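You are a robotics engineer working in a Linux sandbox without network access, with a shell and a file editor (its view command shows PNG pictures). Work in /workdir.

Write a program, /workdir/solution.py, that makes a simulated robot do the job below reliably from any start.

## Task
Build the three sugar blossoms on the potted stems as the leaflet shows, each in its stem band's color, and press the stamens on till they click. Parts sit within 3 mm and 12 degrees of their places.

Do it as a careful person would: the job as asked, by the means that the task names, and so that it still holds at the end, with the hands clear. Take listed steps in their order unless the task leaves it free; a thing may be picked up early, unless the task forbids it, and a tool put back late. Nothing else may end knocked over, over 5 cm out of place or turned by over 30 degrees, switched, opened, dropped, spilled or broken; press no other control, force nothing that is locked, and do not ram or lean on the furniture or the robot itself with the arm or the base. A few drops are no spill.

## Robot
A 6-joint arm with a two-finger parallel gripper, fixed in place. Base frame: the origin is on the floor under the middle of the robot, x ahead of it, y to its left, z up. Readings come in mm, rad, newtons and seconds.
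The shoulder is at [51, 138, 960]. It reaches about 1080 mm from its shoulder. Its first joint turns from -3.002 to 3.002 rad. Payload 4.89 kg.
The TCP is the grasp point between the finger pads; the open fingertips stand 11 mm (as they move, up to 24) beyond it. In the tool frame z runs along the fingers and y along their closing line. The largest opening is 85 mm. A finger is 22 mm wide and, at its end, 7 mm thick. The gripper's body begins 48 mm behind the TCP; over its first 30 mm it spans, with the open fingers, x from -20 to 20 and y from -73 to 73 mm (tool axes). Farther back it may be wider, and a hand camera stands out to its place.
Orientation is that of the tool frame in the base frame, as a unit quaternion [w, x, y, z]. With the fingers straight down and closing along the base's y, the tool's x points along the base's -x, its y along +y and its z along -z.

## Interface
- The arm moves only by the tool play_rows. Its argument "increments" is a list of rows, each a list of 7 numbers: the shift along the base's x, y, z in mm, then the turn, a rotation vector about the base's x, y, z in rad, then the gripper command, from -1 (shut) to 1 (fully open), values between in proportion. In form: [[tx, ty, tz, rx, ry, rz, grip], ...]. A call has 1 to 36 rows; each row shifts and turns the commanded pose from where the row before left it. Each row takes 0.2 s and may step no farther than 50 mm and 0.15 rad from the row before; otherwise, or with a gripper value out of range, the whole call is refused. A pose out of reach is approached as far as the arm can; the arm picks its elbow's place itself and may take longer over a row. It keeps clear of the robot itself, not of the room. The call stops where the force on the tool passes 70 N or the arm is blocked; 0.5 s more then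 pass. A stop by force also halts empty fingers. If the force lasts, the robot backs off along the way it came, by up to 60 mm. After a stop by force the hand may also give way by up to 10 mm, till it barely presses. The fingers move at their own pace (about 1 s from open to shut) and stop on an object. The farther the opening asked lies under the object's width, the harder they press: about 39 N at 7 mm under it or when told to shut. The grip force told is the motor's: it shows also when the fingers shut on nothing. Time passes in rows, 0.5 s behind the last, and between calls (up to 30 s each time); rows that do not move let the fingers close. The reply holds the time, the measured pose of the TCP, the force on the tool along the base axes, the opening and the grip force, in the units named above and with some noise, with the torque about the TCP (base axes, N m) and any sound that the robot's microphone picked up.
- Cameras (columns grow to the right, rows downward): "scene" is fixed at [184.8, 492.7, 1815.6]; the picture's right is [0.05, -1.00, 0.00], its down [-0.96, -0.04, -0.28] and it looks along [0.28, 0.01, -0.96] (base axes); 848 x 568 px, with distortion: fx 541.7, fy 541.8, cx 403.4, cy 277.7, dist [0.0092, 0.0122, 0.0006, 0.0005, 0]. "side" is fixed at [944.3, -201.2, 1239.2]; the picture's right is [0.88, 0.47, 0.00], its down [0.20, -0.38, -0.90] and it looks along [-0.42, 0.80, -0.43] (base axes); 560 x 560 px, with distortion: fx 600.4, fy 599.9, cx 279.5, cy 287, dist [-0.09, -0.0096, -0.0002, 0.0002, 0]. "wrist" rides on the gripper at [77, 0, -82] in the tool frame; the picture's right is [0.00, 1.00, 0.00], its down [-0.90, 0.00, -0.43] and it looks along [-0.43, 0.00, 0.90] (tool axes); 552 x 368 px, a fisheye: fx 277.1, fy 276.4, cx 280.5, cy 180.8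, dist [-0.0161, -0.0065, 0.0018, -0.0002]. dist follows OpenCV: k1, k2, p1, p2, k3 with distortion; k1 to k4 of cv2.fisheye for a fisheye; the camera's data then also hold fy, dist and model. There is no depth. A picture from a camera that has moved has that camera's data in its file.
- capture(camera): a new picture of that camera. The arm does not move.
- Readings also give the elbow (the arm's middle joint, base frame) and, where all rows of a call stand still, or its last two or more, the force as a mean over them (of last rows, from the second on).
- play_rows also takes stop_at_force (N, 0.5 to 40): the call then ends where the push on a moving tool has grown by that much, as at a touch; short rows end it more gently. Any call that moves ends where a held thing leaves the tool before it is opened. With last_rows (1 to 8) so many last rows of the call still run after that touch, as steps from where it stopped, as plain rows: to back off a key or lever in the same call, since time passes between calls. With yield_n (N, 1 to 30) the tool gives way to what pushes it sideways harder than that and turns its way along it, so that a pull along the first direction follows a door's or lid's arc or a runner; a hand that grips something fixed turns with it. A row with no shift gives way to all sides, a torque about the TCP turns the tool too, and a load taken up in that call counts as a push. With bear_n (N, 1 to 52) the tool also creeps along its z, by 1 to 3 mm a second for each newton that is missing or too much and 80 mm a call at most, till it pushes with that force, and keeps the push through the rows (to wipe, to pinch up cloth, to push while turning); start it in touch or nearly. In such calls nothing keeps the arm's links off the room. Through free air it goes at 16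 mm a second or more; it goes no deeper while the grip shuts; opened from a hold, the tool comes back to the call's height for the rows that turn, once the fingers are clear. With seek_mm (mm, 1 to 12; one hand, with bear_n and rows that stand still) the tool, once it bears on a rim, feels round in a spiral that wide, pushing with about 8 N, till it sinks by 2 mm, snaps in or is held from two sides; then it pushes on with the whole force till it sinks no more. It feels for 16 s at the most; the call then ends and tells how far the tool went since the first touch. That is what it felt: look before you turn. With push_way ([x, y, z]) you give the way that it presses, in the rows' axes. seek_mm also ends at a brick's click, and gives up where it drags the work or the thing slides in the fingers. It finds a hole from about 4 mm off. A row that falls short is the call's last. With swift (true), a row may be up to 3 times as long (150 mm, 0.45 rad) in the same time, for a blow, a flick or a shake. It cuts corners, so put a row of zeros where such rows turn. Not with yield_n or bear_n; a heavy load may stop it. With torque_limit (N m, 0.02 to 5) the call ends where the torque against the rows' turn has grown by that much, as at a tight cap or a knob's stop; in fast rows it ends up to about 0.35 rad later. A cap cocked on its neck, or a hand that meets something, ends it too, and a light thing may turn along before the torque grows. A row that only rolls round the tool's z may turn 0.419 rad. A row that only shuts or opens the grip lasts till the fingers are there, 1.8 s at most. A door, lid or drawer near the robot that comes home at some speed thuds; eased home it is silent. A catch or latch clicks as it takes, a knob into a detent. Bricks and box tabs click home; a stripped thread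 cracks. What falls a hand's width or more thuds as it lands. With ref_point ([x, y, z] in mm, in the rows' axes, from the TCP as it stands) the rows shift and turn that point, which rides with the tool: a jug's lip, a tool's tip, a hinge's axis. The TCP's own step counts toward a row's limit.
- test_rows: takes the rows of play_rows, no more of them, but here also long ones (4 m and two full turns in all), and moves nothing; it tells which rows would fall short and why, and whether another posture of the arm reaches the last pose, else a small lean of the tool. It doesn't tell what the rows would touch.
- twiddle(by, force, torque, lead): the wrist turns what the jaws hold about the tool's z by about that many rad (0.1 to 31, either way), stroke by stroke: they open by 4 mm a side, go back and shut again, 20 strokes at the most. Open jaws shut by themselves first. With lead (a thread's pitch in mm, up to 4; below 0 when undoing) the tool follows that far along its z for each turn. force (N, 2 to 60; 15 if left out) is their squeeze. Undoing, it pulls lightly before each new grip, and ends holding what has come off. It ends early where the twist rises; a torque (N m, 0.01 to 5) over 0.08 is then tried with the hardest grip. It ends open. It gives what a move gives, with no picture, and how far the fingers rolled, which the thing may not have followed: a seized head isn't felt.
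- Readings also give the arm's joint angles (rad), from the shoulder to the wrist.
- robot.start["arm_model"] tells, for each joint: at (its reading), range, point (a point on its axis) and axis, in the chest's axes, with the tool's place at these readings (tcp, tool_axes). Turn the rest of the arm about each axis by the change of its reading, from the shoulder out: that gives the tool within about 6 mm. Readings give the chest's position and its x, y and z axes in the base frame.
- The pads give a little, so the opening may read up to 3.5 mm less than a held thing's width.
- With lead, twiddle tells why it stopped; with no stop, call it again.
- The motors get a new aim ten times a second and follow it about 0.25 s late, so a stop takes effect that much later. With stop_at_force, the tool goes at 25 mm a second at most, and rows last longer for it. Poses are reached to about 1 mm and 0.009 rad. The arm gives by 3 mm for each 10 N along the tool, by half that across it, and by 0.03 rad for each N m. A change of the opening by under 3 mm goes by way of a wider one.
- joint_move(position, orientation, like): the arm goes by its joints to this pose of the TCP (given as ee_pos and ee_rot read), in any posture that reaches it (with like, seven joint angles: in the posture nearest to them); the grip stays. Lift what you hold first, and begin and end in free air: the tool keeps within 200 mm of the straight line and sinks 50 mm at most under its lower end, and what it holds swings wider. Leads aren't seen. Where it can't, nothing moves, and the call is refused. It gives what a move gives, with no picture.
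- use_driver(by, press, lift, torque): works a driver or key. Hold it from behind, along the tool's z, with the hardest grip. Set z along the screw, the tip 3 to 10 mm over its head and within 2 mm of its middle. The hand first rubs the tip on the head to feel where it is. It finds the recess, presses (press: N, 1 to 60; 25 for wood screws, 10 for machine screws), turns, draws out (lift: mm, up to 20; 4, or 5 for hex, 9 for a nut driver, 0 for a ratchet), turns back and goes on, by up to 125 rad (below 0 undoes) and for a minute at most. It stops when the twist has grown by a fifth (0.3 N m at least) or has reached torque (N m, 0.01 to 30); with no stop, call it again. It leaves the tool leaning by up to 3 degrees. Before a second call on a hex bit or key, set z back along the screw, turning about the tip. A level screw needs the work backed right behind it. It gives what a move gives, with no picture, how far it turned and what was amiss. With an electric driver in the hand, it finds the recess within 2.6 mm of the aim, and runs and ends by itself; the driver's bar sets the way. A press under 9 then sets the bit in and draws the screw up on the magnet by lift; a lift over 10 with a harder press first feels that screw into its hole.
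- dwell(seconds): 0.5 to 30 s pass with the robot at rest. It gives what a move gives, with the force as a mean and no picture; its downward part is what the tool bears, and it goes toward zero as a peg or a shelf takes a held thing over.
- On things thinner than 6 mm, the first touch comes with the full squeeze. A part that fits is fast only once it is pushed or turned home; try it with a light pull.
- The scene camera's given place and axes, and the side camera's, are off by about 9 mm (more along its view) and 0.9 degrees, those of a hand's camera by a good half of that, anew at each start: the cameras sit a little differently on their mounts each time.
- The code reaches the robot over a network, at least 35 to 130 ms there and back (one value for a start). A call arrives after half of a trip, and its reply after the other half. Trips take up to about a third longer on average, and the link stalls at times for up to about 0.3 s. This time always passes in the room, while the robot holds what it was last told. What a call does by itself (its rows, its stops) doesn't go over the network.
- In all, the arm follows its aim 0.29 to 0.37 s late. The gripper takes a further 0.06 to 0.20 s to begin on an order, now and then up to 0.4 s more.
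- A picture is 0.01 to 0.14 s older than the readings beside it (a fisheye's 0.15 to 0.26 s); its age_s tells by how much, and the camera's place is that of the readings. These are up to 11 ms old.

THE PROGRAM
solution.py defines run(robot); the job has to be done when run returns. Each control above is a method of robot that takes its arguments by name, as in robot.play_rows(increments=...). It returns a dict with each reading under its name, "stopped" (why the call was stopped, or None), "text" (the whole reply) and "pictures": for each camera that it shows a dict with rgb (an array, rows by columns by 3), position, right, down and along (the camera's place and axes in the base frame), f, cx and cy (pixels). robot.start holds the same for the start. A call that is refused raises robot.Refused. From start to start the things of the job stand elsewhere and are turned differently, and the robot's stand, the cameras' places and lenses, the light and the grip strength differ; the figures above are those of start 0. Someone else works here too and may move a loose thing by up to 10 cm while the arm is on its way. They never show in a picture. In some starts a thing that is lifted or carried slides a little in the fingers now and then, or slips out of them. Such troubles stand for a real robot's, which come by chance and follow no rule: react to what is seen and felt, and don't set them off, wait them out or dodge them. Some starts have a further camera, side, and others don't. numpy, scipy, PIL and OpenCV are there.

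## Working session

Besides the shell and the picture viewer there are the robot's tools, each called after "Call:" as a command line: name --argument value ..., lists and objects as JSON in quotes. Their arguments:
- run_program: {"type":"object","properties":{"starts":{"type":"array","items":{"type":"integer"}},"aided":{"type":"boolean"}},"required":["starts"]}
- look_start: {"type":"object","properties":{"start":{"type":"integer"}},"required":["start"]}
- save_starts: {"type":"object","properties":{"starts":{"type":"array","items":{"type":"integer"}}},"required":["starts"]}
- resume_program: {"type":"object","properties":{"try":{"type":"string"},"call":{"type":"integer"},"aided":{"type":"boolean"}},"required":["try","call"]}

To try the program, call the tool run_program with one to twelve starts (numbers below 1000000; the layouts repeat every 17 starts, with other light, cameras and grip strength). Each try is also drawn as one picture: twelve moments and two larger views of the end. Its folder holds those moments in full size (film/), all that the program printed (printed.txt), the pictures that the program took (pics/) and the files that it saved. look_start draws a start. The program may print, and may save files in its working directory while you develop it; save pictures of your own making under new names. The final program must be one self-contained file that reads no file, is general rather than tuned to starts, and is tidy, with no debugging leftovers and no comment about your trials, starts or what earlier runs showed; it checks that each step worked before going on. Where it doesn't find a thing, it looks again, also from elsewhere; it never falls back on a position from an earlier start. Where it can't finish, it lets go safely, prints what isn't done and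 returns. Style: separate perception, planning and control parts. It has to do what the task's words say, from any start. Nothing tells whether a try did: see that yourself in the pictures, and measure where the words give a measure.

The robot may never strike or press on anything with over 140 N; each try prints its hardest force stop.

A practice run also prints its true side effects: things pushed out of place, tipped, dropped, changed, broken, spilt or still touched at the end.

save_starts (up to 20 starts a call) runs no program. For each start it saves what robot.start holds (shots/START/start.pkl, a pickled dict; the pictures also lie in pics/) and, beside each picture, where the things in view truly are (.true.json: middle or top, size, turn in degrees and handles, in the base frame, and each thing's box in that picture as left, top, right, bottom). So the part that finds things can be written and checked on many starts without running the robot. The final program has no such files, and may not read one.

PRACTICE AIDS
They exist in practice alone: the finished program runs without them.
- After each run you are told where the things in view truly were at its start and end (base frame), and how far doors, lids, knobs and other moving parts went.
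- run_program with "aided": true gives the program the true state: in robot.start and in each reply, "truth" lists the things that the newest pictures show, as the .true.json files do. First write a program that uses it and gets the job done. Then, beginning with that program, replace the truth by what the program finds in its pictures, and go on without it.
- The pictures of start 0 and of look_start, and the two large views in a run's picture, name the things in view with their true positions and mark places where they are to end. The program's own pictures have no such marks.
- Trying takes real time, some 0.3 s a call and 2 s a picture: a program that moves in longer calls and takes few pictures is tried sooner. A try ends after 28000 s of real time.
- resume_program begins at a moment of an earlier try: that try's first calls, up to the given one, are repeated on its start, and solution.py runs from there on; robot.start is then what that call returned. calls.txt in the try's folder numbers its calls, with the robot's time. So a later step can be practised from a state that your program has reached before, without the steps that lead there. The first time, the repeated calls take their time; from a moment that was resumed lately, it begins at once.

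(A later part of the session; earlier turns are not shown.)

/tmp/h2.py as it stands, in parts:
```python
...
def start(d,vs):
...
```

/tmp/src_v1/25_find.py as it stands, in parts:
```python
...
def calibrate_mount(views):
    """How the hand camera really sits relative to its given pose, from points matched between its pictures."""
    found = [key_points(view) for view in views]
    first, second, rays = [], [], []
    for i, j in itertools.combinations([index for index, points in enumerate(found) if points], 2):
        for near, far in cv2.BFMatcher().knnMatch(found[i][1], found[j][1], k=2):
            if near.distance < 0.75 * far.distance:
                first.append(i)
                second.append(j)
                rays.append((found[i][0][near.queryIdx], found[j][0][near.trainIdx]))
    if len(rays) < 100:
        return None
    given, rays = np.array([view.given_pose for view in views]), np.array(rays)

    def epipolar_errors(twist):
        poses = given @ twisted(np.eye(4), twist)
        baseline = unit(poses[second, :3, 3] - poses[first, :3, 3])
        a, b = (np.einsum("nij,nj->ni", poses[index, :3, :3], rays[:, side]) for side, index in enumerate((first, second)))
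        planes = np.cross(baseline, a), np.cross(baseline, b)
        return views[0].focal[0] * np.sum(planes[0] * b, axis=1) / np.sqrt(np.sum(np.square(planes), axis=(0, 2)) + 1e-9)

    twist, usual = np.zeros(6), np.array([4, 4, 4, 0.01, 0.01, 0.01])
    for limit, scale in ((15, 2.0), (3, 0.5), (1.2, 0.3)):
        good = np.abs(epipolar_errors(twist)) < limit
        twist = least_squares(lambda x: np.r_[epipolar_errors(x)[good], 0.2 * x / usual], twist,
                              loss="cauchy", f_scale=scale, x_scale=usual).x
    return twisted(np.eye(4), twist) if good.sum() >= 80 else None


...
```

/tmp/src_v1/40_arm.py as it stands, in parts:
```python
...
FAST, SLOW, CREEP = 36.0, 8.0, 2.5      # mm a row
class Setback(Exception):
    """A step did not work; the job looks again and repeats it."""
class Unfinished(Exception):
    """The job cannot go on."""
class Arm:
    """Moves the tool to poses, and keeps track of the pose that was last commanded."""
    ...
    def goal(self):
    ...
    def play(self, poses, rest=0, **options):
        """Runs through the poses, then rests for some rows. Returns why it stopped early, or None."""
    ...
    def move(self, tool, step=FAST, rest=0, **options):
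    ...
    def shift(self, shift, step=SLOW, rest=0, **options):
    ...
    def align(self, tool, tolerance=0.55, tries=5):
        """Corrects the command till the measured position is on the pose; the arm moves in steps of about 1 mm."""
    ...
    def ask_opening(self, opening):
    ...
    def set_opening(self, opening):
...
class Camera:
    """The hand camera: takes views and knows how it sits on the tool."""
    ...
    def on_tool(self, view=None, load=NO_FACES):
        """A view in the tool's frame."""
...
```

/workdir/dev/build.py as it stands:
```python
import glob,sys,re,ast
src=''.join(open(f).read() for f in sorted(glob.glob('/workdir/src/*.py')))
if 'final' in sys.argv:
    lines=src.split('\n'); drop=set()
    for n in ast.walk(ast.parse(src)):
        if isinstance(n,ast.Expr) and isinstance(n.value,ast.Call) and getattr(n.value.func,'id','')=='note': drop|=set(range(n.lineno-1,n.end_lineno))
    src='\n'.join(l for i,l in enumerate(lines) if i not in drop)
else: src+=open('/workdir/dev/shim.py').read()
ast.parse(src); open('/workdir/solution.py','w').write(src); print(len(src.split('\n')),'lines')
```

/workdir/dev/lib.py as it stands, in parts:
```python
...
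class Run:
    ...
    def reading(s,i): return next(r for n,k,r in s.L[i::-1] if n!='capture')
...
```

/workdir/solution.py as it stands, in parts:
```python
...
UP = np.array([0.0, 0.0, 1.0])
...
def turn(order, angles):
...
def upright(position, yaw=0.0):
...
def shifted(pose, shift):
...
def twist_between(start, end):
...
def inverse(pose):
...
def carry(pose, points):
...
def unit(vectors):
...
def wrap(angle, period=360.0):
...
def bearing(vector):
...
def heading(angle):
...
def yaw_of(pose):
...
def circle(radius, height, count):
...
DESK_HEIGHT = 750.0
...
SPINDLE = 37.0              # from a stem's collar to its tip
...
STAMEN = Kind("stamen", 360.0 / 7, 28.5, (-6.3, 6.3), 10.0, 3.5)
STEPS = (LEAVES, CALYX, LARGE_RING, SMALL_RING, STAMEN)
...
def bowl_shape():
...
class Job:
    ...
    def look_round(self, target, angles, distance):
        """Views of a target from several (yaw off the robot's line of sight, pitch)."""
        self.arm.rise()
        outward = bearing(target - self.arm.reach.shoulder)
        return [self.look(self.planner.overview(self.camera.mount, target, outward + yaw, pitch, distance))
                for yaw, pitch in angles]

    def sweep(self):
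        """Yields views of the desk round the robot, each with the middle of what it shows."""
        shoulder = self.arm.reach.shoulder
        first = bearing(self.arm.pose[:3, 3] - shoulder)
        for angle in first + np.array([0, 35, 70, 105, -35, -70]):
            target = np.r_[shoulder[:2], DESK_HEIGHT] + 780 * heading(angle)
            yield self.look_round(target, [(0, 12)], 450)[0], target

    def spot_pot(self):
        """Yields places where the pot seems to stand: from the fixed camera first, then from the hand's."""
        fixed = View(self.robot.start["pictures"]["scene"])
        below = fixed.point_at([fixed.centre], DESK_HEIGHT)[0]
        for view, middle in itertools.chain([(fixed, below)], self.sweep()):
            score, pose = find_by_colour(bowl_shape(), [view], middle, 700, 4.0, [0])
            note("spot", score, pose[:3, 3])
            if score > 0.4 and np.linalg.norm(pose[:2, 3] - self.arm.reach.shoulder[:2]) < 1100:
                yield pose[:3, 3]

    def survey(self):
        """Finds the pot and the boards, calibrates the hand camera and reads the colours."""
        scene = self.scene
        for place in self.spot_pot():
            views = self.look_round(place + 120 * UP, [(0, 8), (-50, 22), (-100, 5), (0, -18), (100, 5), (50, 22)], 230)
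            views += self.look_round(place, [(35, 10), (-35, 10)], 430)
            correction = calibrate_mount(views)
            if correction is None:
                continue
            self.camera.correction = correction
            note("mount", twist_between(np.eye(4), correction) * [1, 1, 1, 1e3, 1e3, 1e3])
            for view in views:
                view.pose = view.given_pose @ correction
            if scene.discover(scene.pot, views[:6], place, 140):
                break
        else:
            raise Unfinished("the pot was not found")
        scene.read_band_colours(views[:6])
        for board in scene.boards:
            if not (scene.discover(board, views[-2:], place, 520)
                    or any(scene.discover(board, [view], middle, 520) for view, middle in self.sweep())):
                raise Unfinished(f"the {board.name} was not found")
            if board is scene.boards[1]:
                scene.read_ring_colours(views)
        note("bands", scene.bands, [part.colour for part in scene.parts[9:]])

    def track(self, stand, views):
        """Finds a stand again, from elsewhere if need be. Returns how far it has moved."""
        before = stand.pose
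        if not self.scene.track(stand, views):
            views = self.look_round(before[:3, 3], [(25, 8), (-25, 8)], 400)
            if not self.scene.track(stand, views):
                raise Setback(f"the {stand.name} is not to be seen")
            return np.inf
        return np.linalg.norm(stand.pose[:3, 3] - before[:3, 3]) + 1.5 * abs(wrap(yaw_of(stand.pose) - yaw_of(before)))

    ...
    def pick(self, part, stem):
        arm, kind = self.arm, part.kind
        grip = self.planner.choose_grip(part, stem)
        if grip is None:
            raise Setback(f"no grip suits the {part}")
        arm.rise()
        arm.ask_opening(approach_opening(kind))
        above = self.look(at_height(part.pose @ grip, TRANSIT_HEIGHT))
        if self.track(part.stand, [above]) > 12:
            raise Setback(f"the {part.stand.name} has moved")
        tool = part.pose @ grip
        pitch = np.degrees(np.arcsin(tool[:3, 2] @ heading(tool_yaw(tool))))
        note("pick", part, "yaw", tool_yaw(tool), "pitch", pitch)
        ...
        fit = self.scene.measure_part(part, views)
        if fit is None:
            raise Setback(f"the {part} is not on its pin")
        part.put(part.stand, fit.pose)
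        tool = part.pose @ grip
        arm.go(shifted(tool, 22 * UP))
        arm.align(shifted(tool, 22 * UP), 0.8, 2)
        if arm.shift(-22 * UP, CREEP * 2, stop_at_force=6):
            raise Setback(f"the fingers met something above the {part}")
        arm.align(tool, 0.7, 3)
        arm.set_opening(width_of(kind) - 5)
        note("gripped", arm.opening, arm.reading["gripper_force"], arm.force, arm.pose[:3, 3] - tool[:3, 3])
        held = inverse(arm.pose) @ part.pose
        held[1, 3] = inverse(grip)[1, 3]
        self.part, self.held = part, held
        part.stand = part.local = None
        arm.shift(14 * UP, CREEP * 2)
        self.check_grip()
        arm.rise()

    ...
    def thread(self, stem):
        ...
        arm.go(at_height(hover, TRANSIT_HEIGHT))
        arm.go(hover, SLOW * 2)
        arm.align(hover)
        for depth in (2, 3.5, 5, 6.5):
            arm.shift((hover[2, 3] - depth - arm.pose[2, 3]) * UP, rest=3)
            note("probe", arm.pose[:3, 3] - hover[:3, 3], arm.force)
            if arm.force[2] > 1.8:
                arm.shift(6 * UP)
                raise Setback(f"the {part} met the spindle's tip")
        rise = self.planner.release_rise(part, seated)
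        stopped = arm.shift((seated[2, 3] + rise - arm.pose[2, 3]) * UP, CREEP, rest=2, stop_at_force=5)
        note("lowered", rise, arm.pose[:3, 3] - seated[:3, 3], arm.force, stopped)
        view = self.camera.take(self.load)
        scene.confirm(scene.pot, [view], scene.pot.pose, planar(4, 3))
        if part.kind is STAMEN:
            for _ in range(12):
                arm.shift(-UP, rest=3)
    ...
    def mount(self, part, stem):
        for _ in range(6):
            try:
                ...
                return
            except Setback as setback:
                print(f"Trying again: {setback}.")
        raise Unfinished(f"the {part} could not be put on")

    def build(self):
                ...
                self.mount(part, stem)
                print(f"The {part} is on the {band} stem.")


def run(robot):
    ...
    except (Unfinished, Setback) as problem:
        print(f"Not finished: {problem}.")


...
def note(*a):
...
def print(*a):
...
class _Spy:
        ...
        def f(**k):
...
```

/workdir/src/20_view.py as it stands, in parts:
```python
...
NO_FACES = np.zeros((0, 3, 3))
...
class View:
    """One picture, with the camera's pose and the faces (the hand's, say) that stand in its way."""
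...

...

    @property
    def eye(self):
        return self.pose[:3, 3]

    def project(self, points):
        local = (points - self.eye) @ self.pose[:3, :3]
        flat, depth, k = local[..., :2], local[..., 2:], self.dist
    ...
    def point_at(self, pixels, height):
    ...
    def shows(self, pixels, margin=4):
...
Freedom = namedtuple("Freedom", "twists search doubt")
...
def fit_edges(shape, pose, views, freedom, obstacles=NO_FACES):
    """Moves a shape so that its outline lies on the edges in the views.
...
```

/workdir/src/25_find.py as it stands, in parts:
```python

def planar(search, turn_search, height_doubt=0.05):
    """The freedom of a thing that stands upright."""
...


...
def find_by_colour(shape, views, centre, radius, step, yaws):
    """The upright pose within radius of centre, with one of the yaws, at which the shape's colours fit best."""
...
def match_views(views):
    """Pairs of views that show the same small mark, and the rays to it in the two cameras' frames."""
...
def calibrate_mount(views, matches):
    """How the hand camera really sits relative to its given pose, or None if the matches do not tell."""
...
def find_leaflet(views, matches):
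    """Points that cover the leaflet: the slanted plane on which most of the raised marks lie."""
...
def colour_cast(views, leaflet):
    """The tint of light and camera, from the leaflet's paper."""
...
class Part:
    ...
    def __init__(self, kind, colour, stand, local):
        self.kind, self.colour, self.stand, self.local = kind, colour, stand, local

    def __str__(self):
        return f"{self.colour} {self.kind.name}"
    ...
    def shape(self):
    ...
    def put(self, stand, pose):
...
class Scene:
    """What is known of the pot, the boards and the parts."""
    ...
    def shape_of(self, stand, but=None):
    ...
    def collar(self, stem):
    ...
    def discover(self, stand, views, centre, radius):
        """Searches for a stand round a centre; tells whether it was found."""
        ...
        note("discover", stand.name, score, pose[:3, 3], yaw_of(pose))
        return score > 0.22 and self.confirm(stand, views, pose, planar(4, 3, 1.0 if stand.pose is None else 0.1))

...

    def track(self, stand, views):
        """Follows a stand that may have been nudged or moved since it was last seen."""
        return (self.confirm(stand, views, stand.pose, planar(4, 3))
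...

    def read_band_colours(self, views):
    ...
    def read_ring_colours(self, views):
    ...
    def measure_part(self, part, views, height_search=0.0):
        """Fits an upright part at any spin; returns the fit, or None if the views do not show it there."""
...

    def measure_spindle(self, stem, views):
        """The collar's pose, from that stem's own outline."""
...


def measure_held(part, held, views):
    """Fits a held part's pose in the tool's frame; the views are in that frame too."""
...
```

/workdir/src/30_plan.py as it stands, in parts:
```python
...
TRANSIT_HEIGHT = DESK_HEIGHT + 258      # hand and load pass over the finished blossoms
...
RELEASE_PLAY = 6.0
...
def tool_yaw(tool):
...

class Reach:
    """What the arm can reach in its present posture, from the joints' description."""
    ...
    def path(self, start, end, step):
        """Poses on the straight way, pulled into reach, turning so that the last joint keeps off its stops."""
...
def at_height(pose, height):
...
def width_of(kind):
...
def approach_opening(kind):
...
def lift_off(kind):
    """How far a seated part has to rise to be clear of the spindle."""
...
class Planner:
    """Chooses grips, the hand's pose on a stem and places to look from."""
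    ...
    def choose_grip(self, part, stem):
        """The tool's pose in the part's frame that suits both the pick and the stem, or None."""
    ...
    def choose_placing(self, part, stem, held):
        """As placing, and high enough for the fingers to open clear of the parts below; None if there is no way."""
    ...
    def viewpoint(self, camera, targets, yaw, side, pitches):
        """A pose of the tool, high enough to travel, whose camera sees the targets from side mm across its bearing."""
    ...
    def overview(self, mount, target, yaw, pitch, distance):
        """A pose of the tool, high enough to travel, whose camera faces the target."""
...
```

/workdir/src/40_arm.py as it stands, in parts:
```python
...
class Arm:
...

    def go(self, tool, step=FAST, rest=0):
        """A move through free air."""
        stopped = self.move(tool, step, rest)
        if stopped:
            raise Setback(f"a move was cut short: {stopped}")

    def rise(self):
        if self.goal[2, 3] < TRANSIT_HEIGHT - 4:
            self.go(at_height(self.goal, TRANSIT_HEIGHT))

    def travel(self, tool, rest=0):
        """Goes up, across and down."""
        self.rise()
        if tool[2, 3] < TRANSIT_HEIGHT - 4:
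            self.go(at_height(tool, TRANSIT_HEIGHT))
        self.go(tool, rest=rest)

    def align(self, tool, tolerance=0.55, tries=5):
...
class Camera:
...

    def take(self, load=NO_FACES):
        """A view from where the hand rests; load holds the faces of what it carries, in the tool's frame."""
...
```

```bash
cd /workdir && python - <<'E'
p='src/25_find.py'; s=open(p).read()
a=s.index('def measure_held(')
s=s[:a]+'''def measure_held(part, held, view, fresh):
    """Fits a held part's pose in the tool's frame, from a view in that frame.

    One camera cannot tell a shift across the pads from one along them. A part that was just gripped is
    as high as it stood; later it moves by sliding down.
    """
    down = unit(-held[:3, 2] * (1, 0, 1))
    twists = np.r_[np.eye(6)[:1], [np.r_[down, 0, 0, 0]], np.eye(6)[[1, 4, 3, 5]]]
    search = [2.5, 0, 0.8, 0, 0, 0] if fresh else [0, 2, 0, 0.15, 0, 0]
    doubt = [1.5, 0.15, 0.6, 0.04, 0.02, 0.05] if fresh else [0.15, 2, 0.3, 0.08, 0.02, 0.05]
    count = 3 if part.kind is STAMEN else 6
    fits = [fit_edges(part.shape, shifted(held, slide * down), [view], Freedom(twists[:count], search[:count], doubt[:count]))
            for slide in ([0] if fresh else [0, 4, 8, 12, -4])]
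    fit = max(fits, key=lambda fit: fit.score * (1.25 if fit is fits[0] else 1))
    note("held", part, fresh, "edge", fit.score, np.array([f.score for f in fits]), twist_between(held, fit.pose) * [1, 1, 1, 57, 57, 57])
    return fit
'''
s=s.replace("planar(4, 3, 1.0 if stand.pose is None else 0.1))","planar(4, 3, 1.0 if stand.pose is None else 0.01))")
s=s.replace('''    def track(self, stand, views):
        """Follows''','''    def stays(self, stand, view):
        """Whether a close view shows a stand where it was."""
        fit = fit_edges(self.shape_of(stand), stand.pose, [view], planar(3, 2))
        note("stays", stand.name, fit.score, fit.seen, twist_between(stand.pose, fit.pose)[[0, 1, 5]] * [1, 1, 57])
        return fit.score > 0.14

    def track(self, stand, views):
        """Follows''')
s=s.replace('''        self.kind, self.colour, self.stand, self.local = kind, colour, stand, local
''','''        self.kind, self.colour, self.stand, self.local = kind, colour, stand, local
        self.home = stand, local
''')
s=s.replace('''    def measure_spindle(self, stem, views):''','''    def spin_error(self, part):
        return abs(wrap(yaw_of(part.pose) - yaw_of(self.pot.pose), part.kind.period)) * (part.kind is not STAMEN)

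    def measure_spindle(self, stem, views):''')
open(p,'w').write(s)
p='src/20_view.py'; s=open(p).read()
s=s.replace("height_doubt=0.05)","height_doubt=0.01)")
open(p,'w').write(s)
p='src/40_arm.py'; s=open(p).read()
s=s.replace('''    @property
    def force(self):''','''    @property
    def squeezes(self):
        return self.reading["gripper_force"] > 3

    @property
    def force(self):''')
s=s.replace('''    def travel(self, tool, rest=0):
        """Goes up, across and down."""
        self.rise()
        if tool[2, 3] < TRANSIT_HEIGHT - 4:
            self.go(at_height(tool, TRANSIT_HEIGHT))
        self.go(tool, rest=rest)
''','''    def rise(self):
        self.plumb(max(TRANSIT_HEIGHT, self.goal[2, 3]))

    def travel(self, tool, rest=0):
        """Goes up, across and down."""
        self.rise()
        poses = self.reach.path(self.goal, at_height(tool, max(TRANSIT_HEIGHT, tool[2, 3])), FAST)
        if tool[2, 3] < TRANSIT_HEIGHT:
            poses += poses[-1:] + self.reach.path(at_height(tool, TRANSIT_HEIGHT), tool, FAST * 0.7)
        self.follow(poses, rest)
''')
s=s.replace('''    def go(self, tool, step=FAST, rest=0):
        """A move through free air."""
        stopped = self.move(tool, step, rest)
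        if stopped:
            raise Setback(f"a move was cut short: {stopped}")

    def rise(self):
        if self.goal[2, 3] < TRANSIT_HEIGHT - 4:
            self.go(at_height(self.goal, TRANSIT_HEIGHT))

    def rise(self):
        self.plumb(max(TRANSIT_HEIGHT, self.goal[2, 3]))
''','''    def follow(self, poses, rest=0):
        """A move through free air."""
        stopped = self.play(poses, rest)
        if stopped:
            raise Setback(f"a move was cut short ({stopped})")

    def go(self, tool, step=FAST, rest=0):
        self.follow(self.reach.path(self.goal, tool, step), rest)

    def rise(self):
        if self.goal[2, 3] < TRANSIT_HEIGHT - 4:
            self.go(at_height(self.goal, TRANSIT_HEIGHT))
''')
s=s.replace('''    def take(self, load=NO_FACES):''','''    def adopt(self, correction, views):
        self.correction = correction
        for view in views:
            view.pose = view.given_pose @ correction

    def balance(self, cast, views):
        self.cast = cast
        for view in views:
            view.cast, view.cache = cast, {}

    def take(self, load=NO_FACES):''')
open(p,'w').write(s)
E
cat > src/50_job.py <<'E'

# ======================================================================================
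# The job
# ======================================================================================

STEM_ORDER = (0, 2, 1)      # the tall one in the middle comes last
SPIN_TOLERANCE = 6.0
PECKS = np.array([(0, 0, 0), (0, 0, 0), (1.5, 0, 0), (-1.5, 0, 0), (0, 1.5, 0), (0, -1.5, 0),
                  (3, 0, 0), (-3, 0, 0), (4.5, 0, 0), (-4.5, 0, 0)])


class Lookout:
    """Carries the camera round and keeps the scene up to date."""

    def __init__(self, robot, arm, scene, planner):
        self.robot, self.arm, self.scene, self.planner = robot, arm, scene, planner
        self.camera = Camera(robot, arm)
        self.load = NO_FACES

    def look(self, tool=None):
        if tool is not None:
            self.arm.travel(tool, rest=2)
        return self.camera.take(self.load)

    def look_at(self, targets, yaw, sides, pitches):
        sight = self.camera.on_tool(load=self.load)
        tools = [self.planner.viewpoint(sight, targets, yaw, side, pitches) for side in sides]
        tools.sort(key=lambda tool: np.linalg.norm(tool[:3, 3] - self.arm.goal[:3, 3]))
        return [self.look(tool) for tool in tools]

    def look_round(self, target, angles, distance):
        """Views of a target from several (yaw off the robot's line of sight, pitch)."""
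        outward = bearing(target - self.arm.reach.shoulder)
        return [self.look(self.planner.overview(self.camera.mount, target, outward + yaw, pitch, distance))
                for yaw, pitch in angles]

    def sweep(self):
        """Yields views of the desk round the robot, each with the middle of what it shows."""
        shoulder = self.arm.reach.shoulder
        first = bearing(self.arm.pose[:3, 3] - shoulder)
        for angle in first + np.array([0, 35, 70, 105, -35, -70]):
            target = np.r_[shoulder[:2], DESK_HEIGHT] + 780 * heading(angle)
            yield self.look_round(target, [(0, 12)], 450)[0], target

    def spot_pot(self):
        """Yields places where the pot seems to stand: from the fixed camera first, then from the hand's."""
        fixed = View(self.robot.start["pictures"]["scene"])
        below = fixed.point_at([fixed.centre], DESK_HEIGHT)[0]
        for view, middle in itertools.chain([(fixed, below)], self.sweep()):
            score, pose = find_by_colour(bowl_shape(), [view], middle, 700, 4.0, [0])
            note("spot", score, pose[:3, 3])
            if score > 0.4 and np.linalg.norm(pose[:2, 3] - self.arm.reach.shoulder[:2]) < 1100:
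                yield pose[:3, 3]

    def survey(self):
        """Finds the pot, the leaflet and the boards, calibrates the hand camera and reads the colours."""
        scene, camera = self.scene, self.camera
        for place in self.spot_pot():
            views = self.look_round(place + 120 * UP, [(0, 8), (-50, 22), (-100, 5), (0, -18), (100, 5), (50, 22)], 230)
            views += self.look_round(place, [(35, 10), (-35, 10)], 430)
            matches = match_views(views)
            correction = calibrate_mount(views, matches)
            if correction is None:
                continue
            note("mount", twist_between(np.eye(4), correction) * [1, 1, 1, 1e3, 1e3, 1e3])
            camera.adopt(correction, views)
            scene.leaflet = find_leaflet(views, matches)
            camera.balance(camera.cast + colour_cast(views, scene.leaflet), views)
            note("cast", camera.cast, len(scene.leaflet))
            if scene.discover(scene.pot, views[:6], place, 140):
                break
        else:
            raise Unfinished("the pot was not found")
        scene.read_band_colours(views[:6])
        for board in scene.boards:
            if not (scene.discover(board, views[-2:], place, 520)
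                    or any(scene.discover(board, [view], middle, 520) for view, middle in self.sweep())):
                raise Unfinished(f"the {board.name} was not found")
        scene.read_ring_colours(views)
        note("bands", scene.bands, [part.colour for part in scene.parts[9:]])

    def track(self, stand, views):
        """Makes sure that a stand is about where it was; if not, finds it again and calls for a new plan."""
        before = stand.pose
        if not self.scene.track(stand, views):
            if not self.scene.track(stand, self.look_round(before[:3, 3], [(25, 8), (-25, 8)], 400)):
                raise Setback(f"the {stand.name} is not to be seen")
            raise Setback(f"the {stand.name} was out of sight")
        if np.linalg.norm(stand.pose[:3, 3] - before[:3, 3]) + 1.5 * abs(wrap(yaw_of(stand.pose) - yaw_of(before))) > 15:
            raise Setback(f"the {stand.name} has moved")

    def search(self, part, place):
        views = self.look_round(np.r_[place[:2], DESK_HEIGHT], [(0, 0), (-60, 10), (60, 10), (0, -20)], 330)
        self.robot.capture(camera="scene")
        raise Unfinished(f"the {part} was not found")


class Job:
    def __init__(self, robot):
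        self.arm = Arm(robot)
        self.scene = Scene()
        self.planner = Planner(self.scene, self.arm.reach)
        self.lookout = Lookout(robot, self.arm, self.scene, self.planner)
        self.part, self.held = None, None       # what the hand holds, and its pose in the tool's frame
        self.last_seen = None
        self.done = []

    def hold(self, part, held):
        self.part, self.held = part, held
        self.lookout.load = carry(held, part.shape.faces) if part else NO_FACES

    def check_load(self, view=None, fresh=False):
        """Makes sure that the part is still in the hand and, given a view, measures how it sits there."""
        part = self.part
        if not self.arm.squeezes:
            self.hold(None, None)
            self.last_seen = self.arm.pose[:3, 3]
            raise Setback(f"the {part} is not in the hand")
        if view:
            fit = measure_held(part, self.held, self.lookout.camera.on_tool(view), fresh)
            self.hold(part, fit.pose if fit.score > 0.1 else self.held)

    def pick(self, part, stem):
        arm, kind, lookout = self.arm, part.kind, self.lookout
        grip = self.planner.choose_grip(part, stem)
        if grip is None:
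            raise Setback(f"no grip suits the {part}")
        arm.rise()
        arm.ask_opening(approach_opening(kind))
        pitch = tool_pitch(part.pose @ grip)
        note("pick", part, "yaw", tool_yaw(part.pose @ grip), "pitch", pitch, "lean", np.degrees(np.arcsin(grip[2, 1])))
        views = lookout.look_at(carry(part.pose, circle(45, 0, 12)), tool_yaw(part.pose @ grip), [0], [pitch, pitch - 12, 0])
        if part.stand:
            lookout.track(part.stand, views)
        above = (lift_off(kind) if part.stand is self.scene.pot else 0) + 36
        arm.travel(shifted(part.pose @ grip, above * UP), rest=2)
        fit = self.scene.measure_part(part, views + [lookout.look()])
        if fit is None:
            if part.stand is None or self.scene.stays(part.stand, lookout.look()):
                self.last_seen, part.stand, part.local = part.pose[:3, 3], None, None
            raise Setback(f"the {part} is not where it was")
        part.put(part.stand, fit.pose)
        tool = part.pose @ grip
        arm.go(shifted(tool, 20 * UP), SLOW)
        arm.align(shifted(tool, 20 * UP), 0.8, 2)
        if arm.shift(-20 * UP, CREEP * 2, stop_at_force=6):
            raise Setback(f"the fingers met something above the {part}")
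        arm.align(tool, 0.7, 3)
        arm.set_opening(width_of(kind) * np.hypot(*grip[:2, 1]) - 5)
        note("gripped", arm.opening, arm.reading["gripper_force"], arm.force, arm.pose[:3, 3] - tool[:3, 3])
        held = inverse(arm.pose) @ part.pose
        held[1, 3] = inverse(grip)[1, 3]
        self.hold(part, held)
        part.stand = part.local = None
        self.check_load(lookout.look(), fresh=True)
        arm.shift((above - 22) * UP, CREEP * 2)
        self.check_load()

    def feel_in(self, hover, limit):
        """Lowers the part over the spindle's tip in short steps, giving way sideways. Tells whether it went on."""
        arm, clicks = self.arm, self.arm.clicks
        arm.go(hover, CREEP * 2)
        arm.align(hover)
        give = np.zeros(3)
        for depth in (2, 3.5, 5, 6.5):
            arm.shift((hover[2, 3] - depth - arm.pose[2, 3]) * UP + give, rest=3)
            note("probe", arm.pose[:3, 3] - hover[:3, 3], arm.force)
            self.check_load()
            if arm.clicks > clicks:
                break
            sideways = arm.force * (1, 1, 0)
            give = 0.8 * unit(sideways) * (np.linalg.norm(sideways) > 0.9)
            if arm.force[2] > limit:
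                arm.shift((depth + 0.5) * UP)
                return False, 1.5 * give
        return True, give

    def press(self, seated, clicks):
        """Pushes the held stamen home. Tells whether it clicked."""
        arm = self.arm
        while arm.force[2] < (5 if arm.clicks > clicks else 13) and arm.pose[2, 3] > seated[2, 3] - 9:
            arm.shift(-UP, rest=3)
            note("press", arm.pose[:3, 3] - seated[:3, 3], arm.force, arm.clicks - clicks, arm.opening)
        arm.shift(arm.force[2] * 0.3 * UP, rest=3)
        return arm.clicks > clicks

    def thread(self, stem, attempt):
        arm, part, scene, lookout = self.arm, self.part, self.scene, self.lookout
        kind, clicks = part.kind, arm.clicks
        placing = self.planner.choose_placing(part, stem, self.held)
        if placing is None:
            raise Unfinished(f"the hand cannot bring the {part} to its stem")
        seat = upright(kind.seat * UP, placing.spin)
        yaw = tool_yaw(scene.collar(stem) @ seat @ inverse(self.held))
        views = lookout.look_at(carry(scene.collar(stem), np.outer(np.linspace(kind.seat, SPINDLE, 6), UP)), yaw,
                                (-55, 55), (20, 8, -8, 32))
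        self.check_load(views[-1])
        lookout.track(scene.pot, views)
        arm.travel(shifted(scene.collar(stem) @ seat @ inverse(self.held), (lift_off(kind) + 8) * UP), rest=2)
        views.append(lookout.look())
        self.check_load(views[-1])
        if not scene.stays(scene.pot, views[-1]) and attempt < 2:
            raise Setback("the pot is not where it was")
        seated = scene.measure_spindle(stem, views) @ seat @ inverse(self.held)
        lead = np.zeros(3)
        for peck in PECKS[:2 + 4 * attempt]:
            entered, give = self.feel_in(shifted(seated, lift_off(kind) * UP + lead + turn("z", yaw) @ peck), 1.8)
            lead += give
            if entered:
                break
        else:
            raise Setback(f"the {part} met the spindle's tip")
        note("lead", lead, placing)
        if arm.clicks == clicks:
            rise = 2 if kind is STAMEN else placing.rise
            stopped = arm.shift(give + (seated[2, 3] + rise - arm.pose[2, 3]) * UP, CREEP, rest=2, stop_at_force=5)
            note("lowered", arm.pose[:3, 3] - seated[:3, 3], arm.force, stopped)
        if not scene.stays(scene.pot, lookout.look()) and attempt < 2 and arm.clicks == clicks:
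            arm.shift(lift_off(kind) * UP, CREEP * 2)
            raise Setback("the pot is not where it was")
        if kind is STAMEN and not self.press(seated, clicks):
            print("NO CLICK")
        arm.set_opening(arm.opening + RELEASE_PLAY)
        self.hold(None, None)
        part.put(scene.pot, scene.collar(stem) @ seat)
        arm.shift((seated[2, 3] + lift_off(kind) + 8 - arm.pose[2, 3]) * UP, SLOW)

    def check_seat(self, part):
        """Looks whether a part sits on its stem, turned as the leaflet shows."""
        scene, yaw, views = self.scene, tool_yaw(self.arm.goal), []
        for side in (45, -45):
            views += self.lookout.look_at(carry(part.pose, part.shape.edges[::6, 0]), yaw, [side], (5, 20, -10))
            scene.track(scene.pot, views)
            fit = scene.measure_part(part, views)
            if fit:
                part.put(scene.pot, upright(part.pose[:3, 3], yaw_of(fit.pose)))
                if scene.spin_error(part) < SPIN_TOLERANCE:
                    return
        if fit is None:
            self.last_seen, part.stand, part.local = part.pose[:3, 3], None, None
            raise Setback(f"the {part} is not on its stem")
        raise Setback(f"the {part} is turned by {scene.spin_error(part):.0f} degrees")

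    def mount(self, part, stem):
        threadings = 0
        for _ in range(12):
            try:
                if self.part:
                    self.check_load()
                elif part.local is None:
                    self.lookout.search(part, self.last_seen)
                if not self.part:
                    self.pick(part, stem)
                threadings += 1
                self.thread(stem, threadings - 1)
                return self.check_seat(part)
            except Setback as setback:
                print(f"Trying again: {setback}.")
        raise Unfinished(f"the {part} could not be put on")

    def build(self):
        self.lookout.survey()
        for kind, stem in itertools.product(STEPS, STEM_ORDER):
            band = self.scene.bands[stem]
            part = next(part for part in self.scene.parts if part.kind is kind and part.stand is not self.scene.pot
                        and part.colour in (band, "green", "yellow"))
            self.mount(part, stem)
            print(f"The {part} is on the {band} stem.")
        self.lookout.look_round(self.scene.pot.pose[:3, 3] + 150 * UP, [(-30, 10), (30, 10)], 260)


def run(robot):
    job = Job(robot)
    try:
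        job.build()
    except (Unfinished, Setback) as problem:
        print(f"Not finished: {problem}.")
E
python - <<'E'
p='/workdir/src/30_plan.py'; s=open(p).read()
s=s.replace('''class Reach:''','''def tool_pitch(tool):
    return np.degrees(np.arcsin(tool[:3, 2] @ heading(tool_yaw(tool))))


class Reach:''')
open(p,'w').write(s)
E
python dev/build.py && python -m pyflakes solution.py 2>/dev/null | head; sed -n '/def follow/,/def align/p' src/40_arm.py
```

```text
1576 lines
    def follow(self, poses, rest=0):
        """A move through free air."""
        stopped = self.play(poses, rest)
        if stopped:
            raise Setback(f"a move was cut short ({stopped})")

    def go(self, tool, step=FAST, rest=0):
        self.follow(self.reach.path(self.goal, tool, step), rest)

    def rise(self):
        if self.goal[2, 3] < TRANSIT_HEIGHT - 4:
            self.go(at_height(self.goal, TRANSIT_HEIGHT))

    def travel(self, tool, rest=0):
        """Goes up, across and down."""
        self.rise()
        poses = self.reach.path(self.goal, at_height(tool, max(TRANSIT_HEIGHT, tool[2, 3])), FAST)
        if tool[2, 3] < TRANSIT_HEIGHT:
            poses += poses[-1:] + self.reach.path(at_height(tool, TRANSIT_HEIGHT), tool, FAST * 0.7)
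        self.follow(poses, rest)

    def align(self, tool, tolerance=0.55, tries=5):
```

```bash
cd /workdir && sed -i 's/poses += poses\[-1:\] + self/poses += 2 * poses[-1:] + self/' src/40_arm.py && python dev/build.py
```

```text
1576 lines
```

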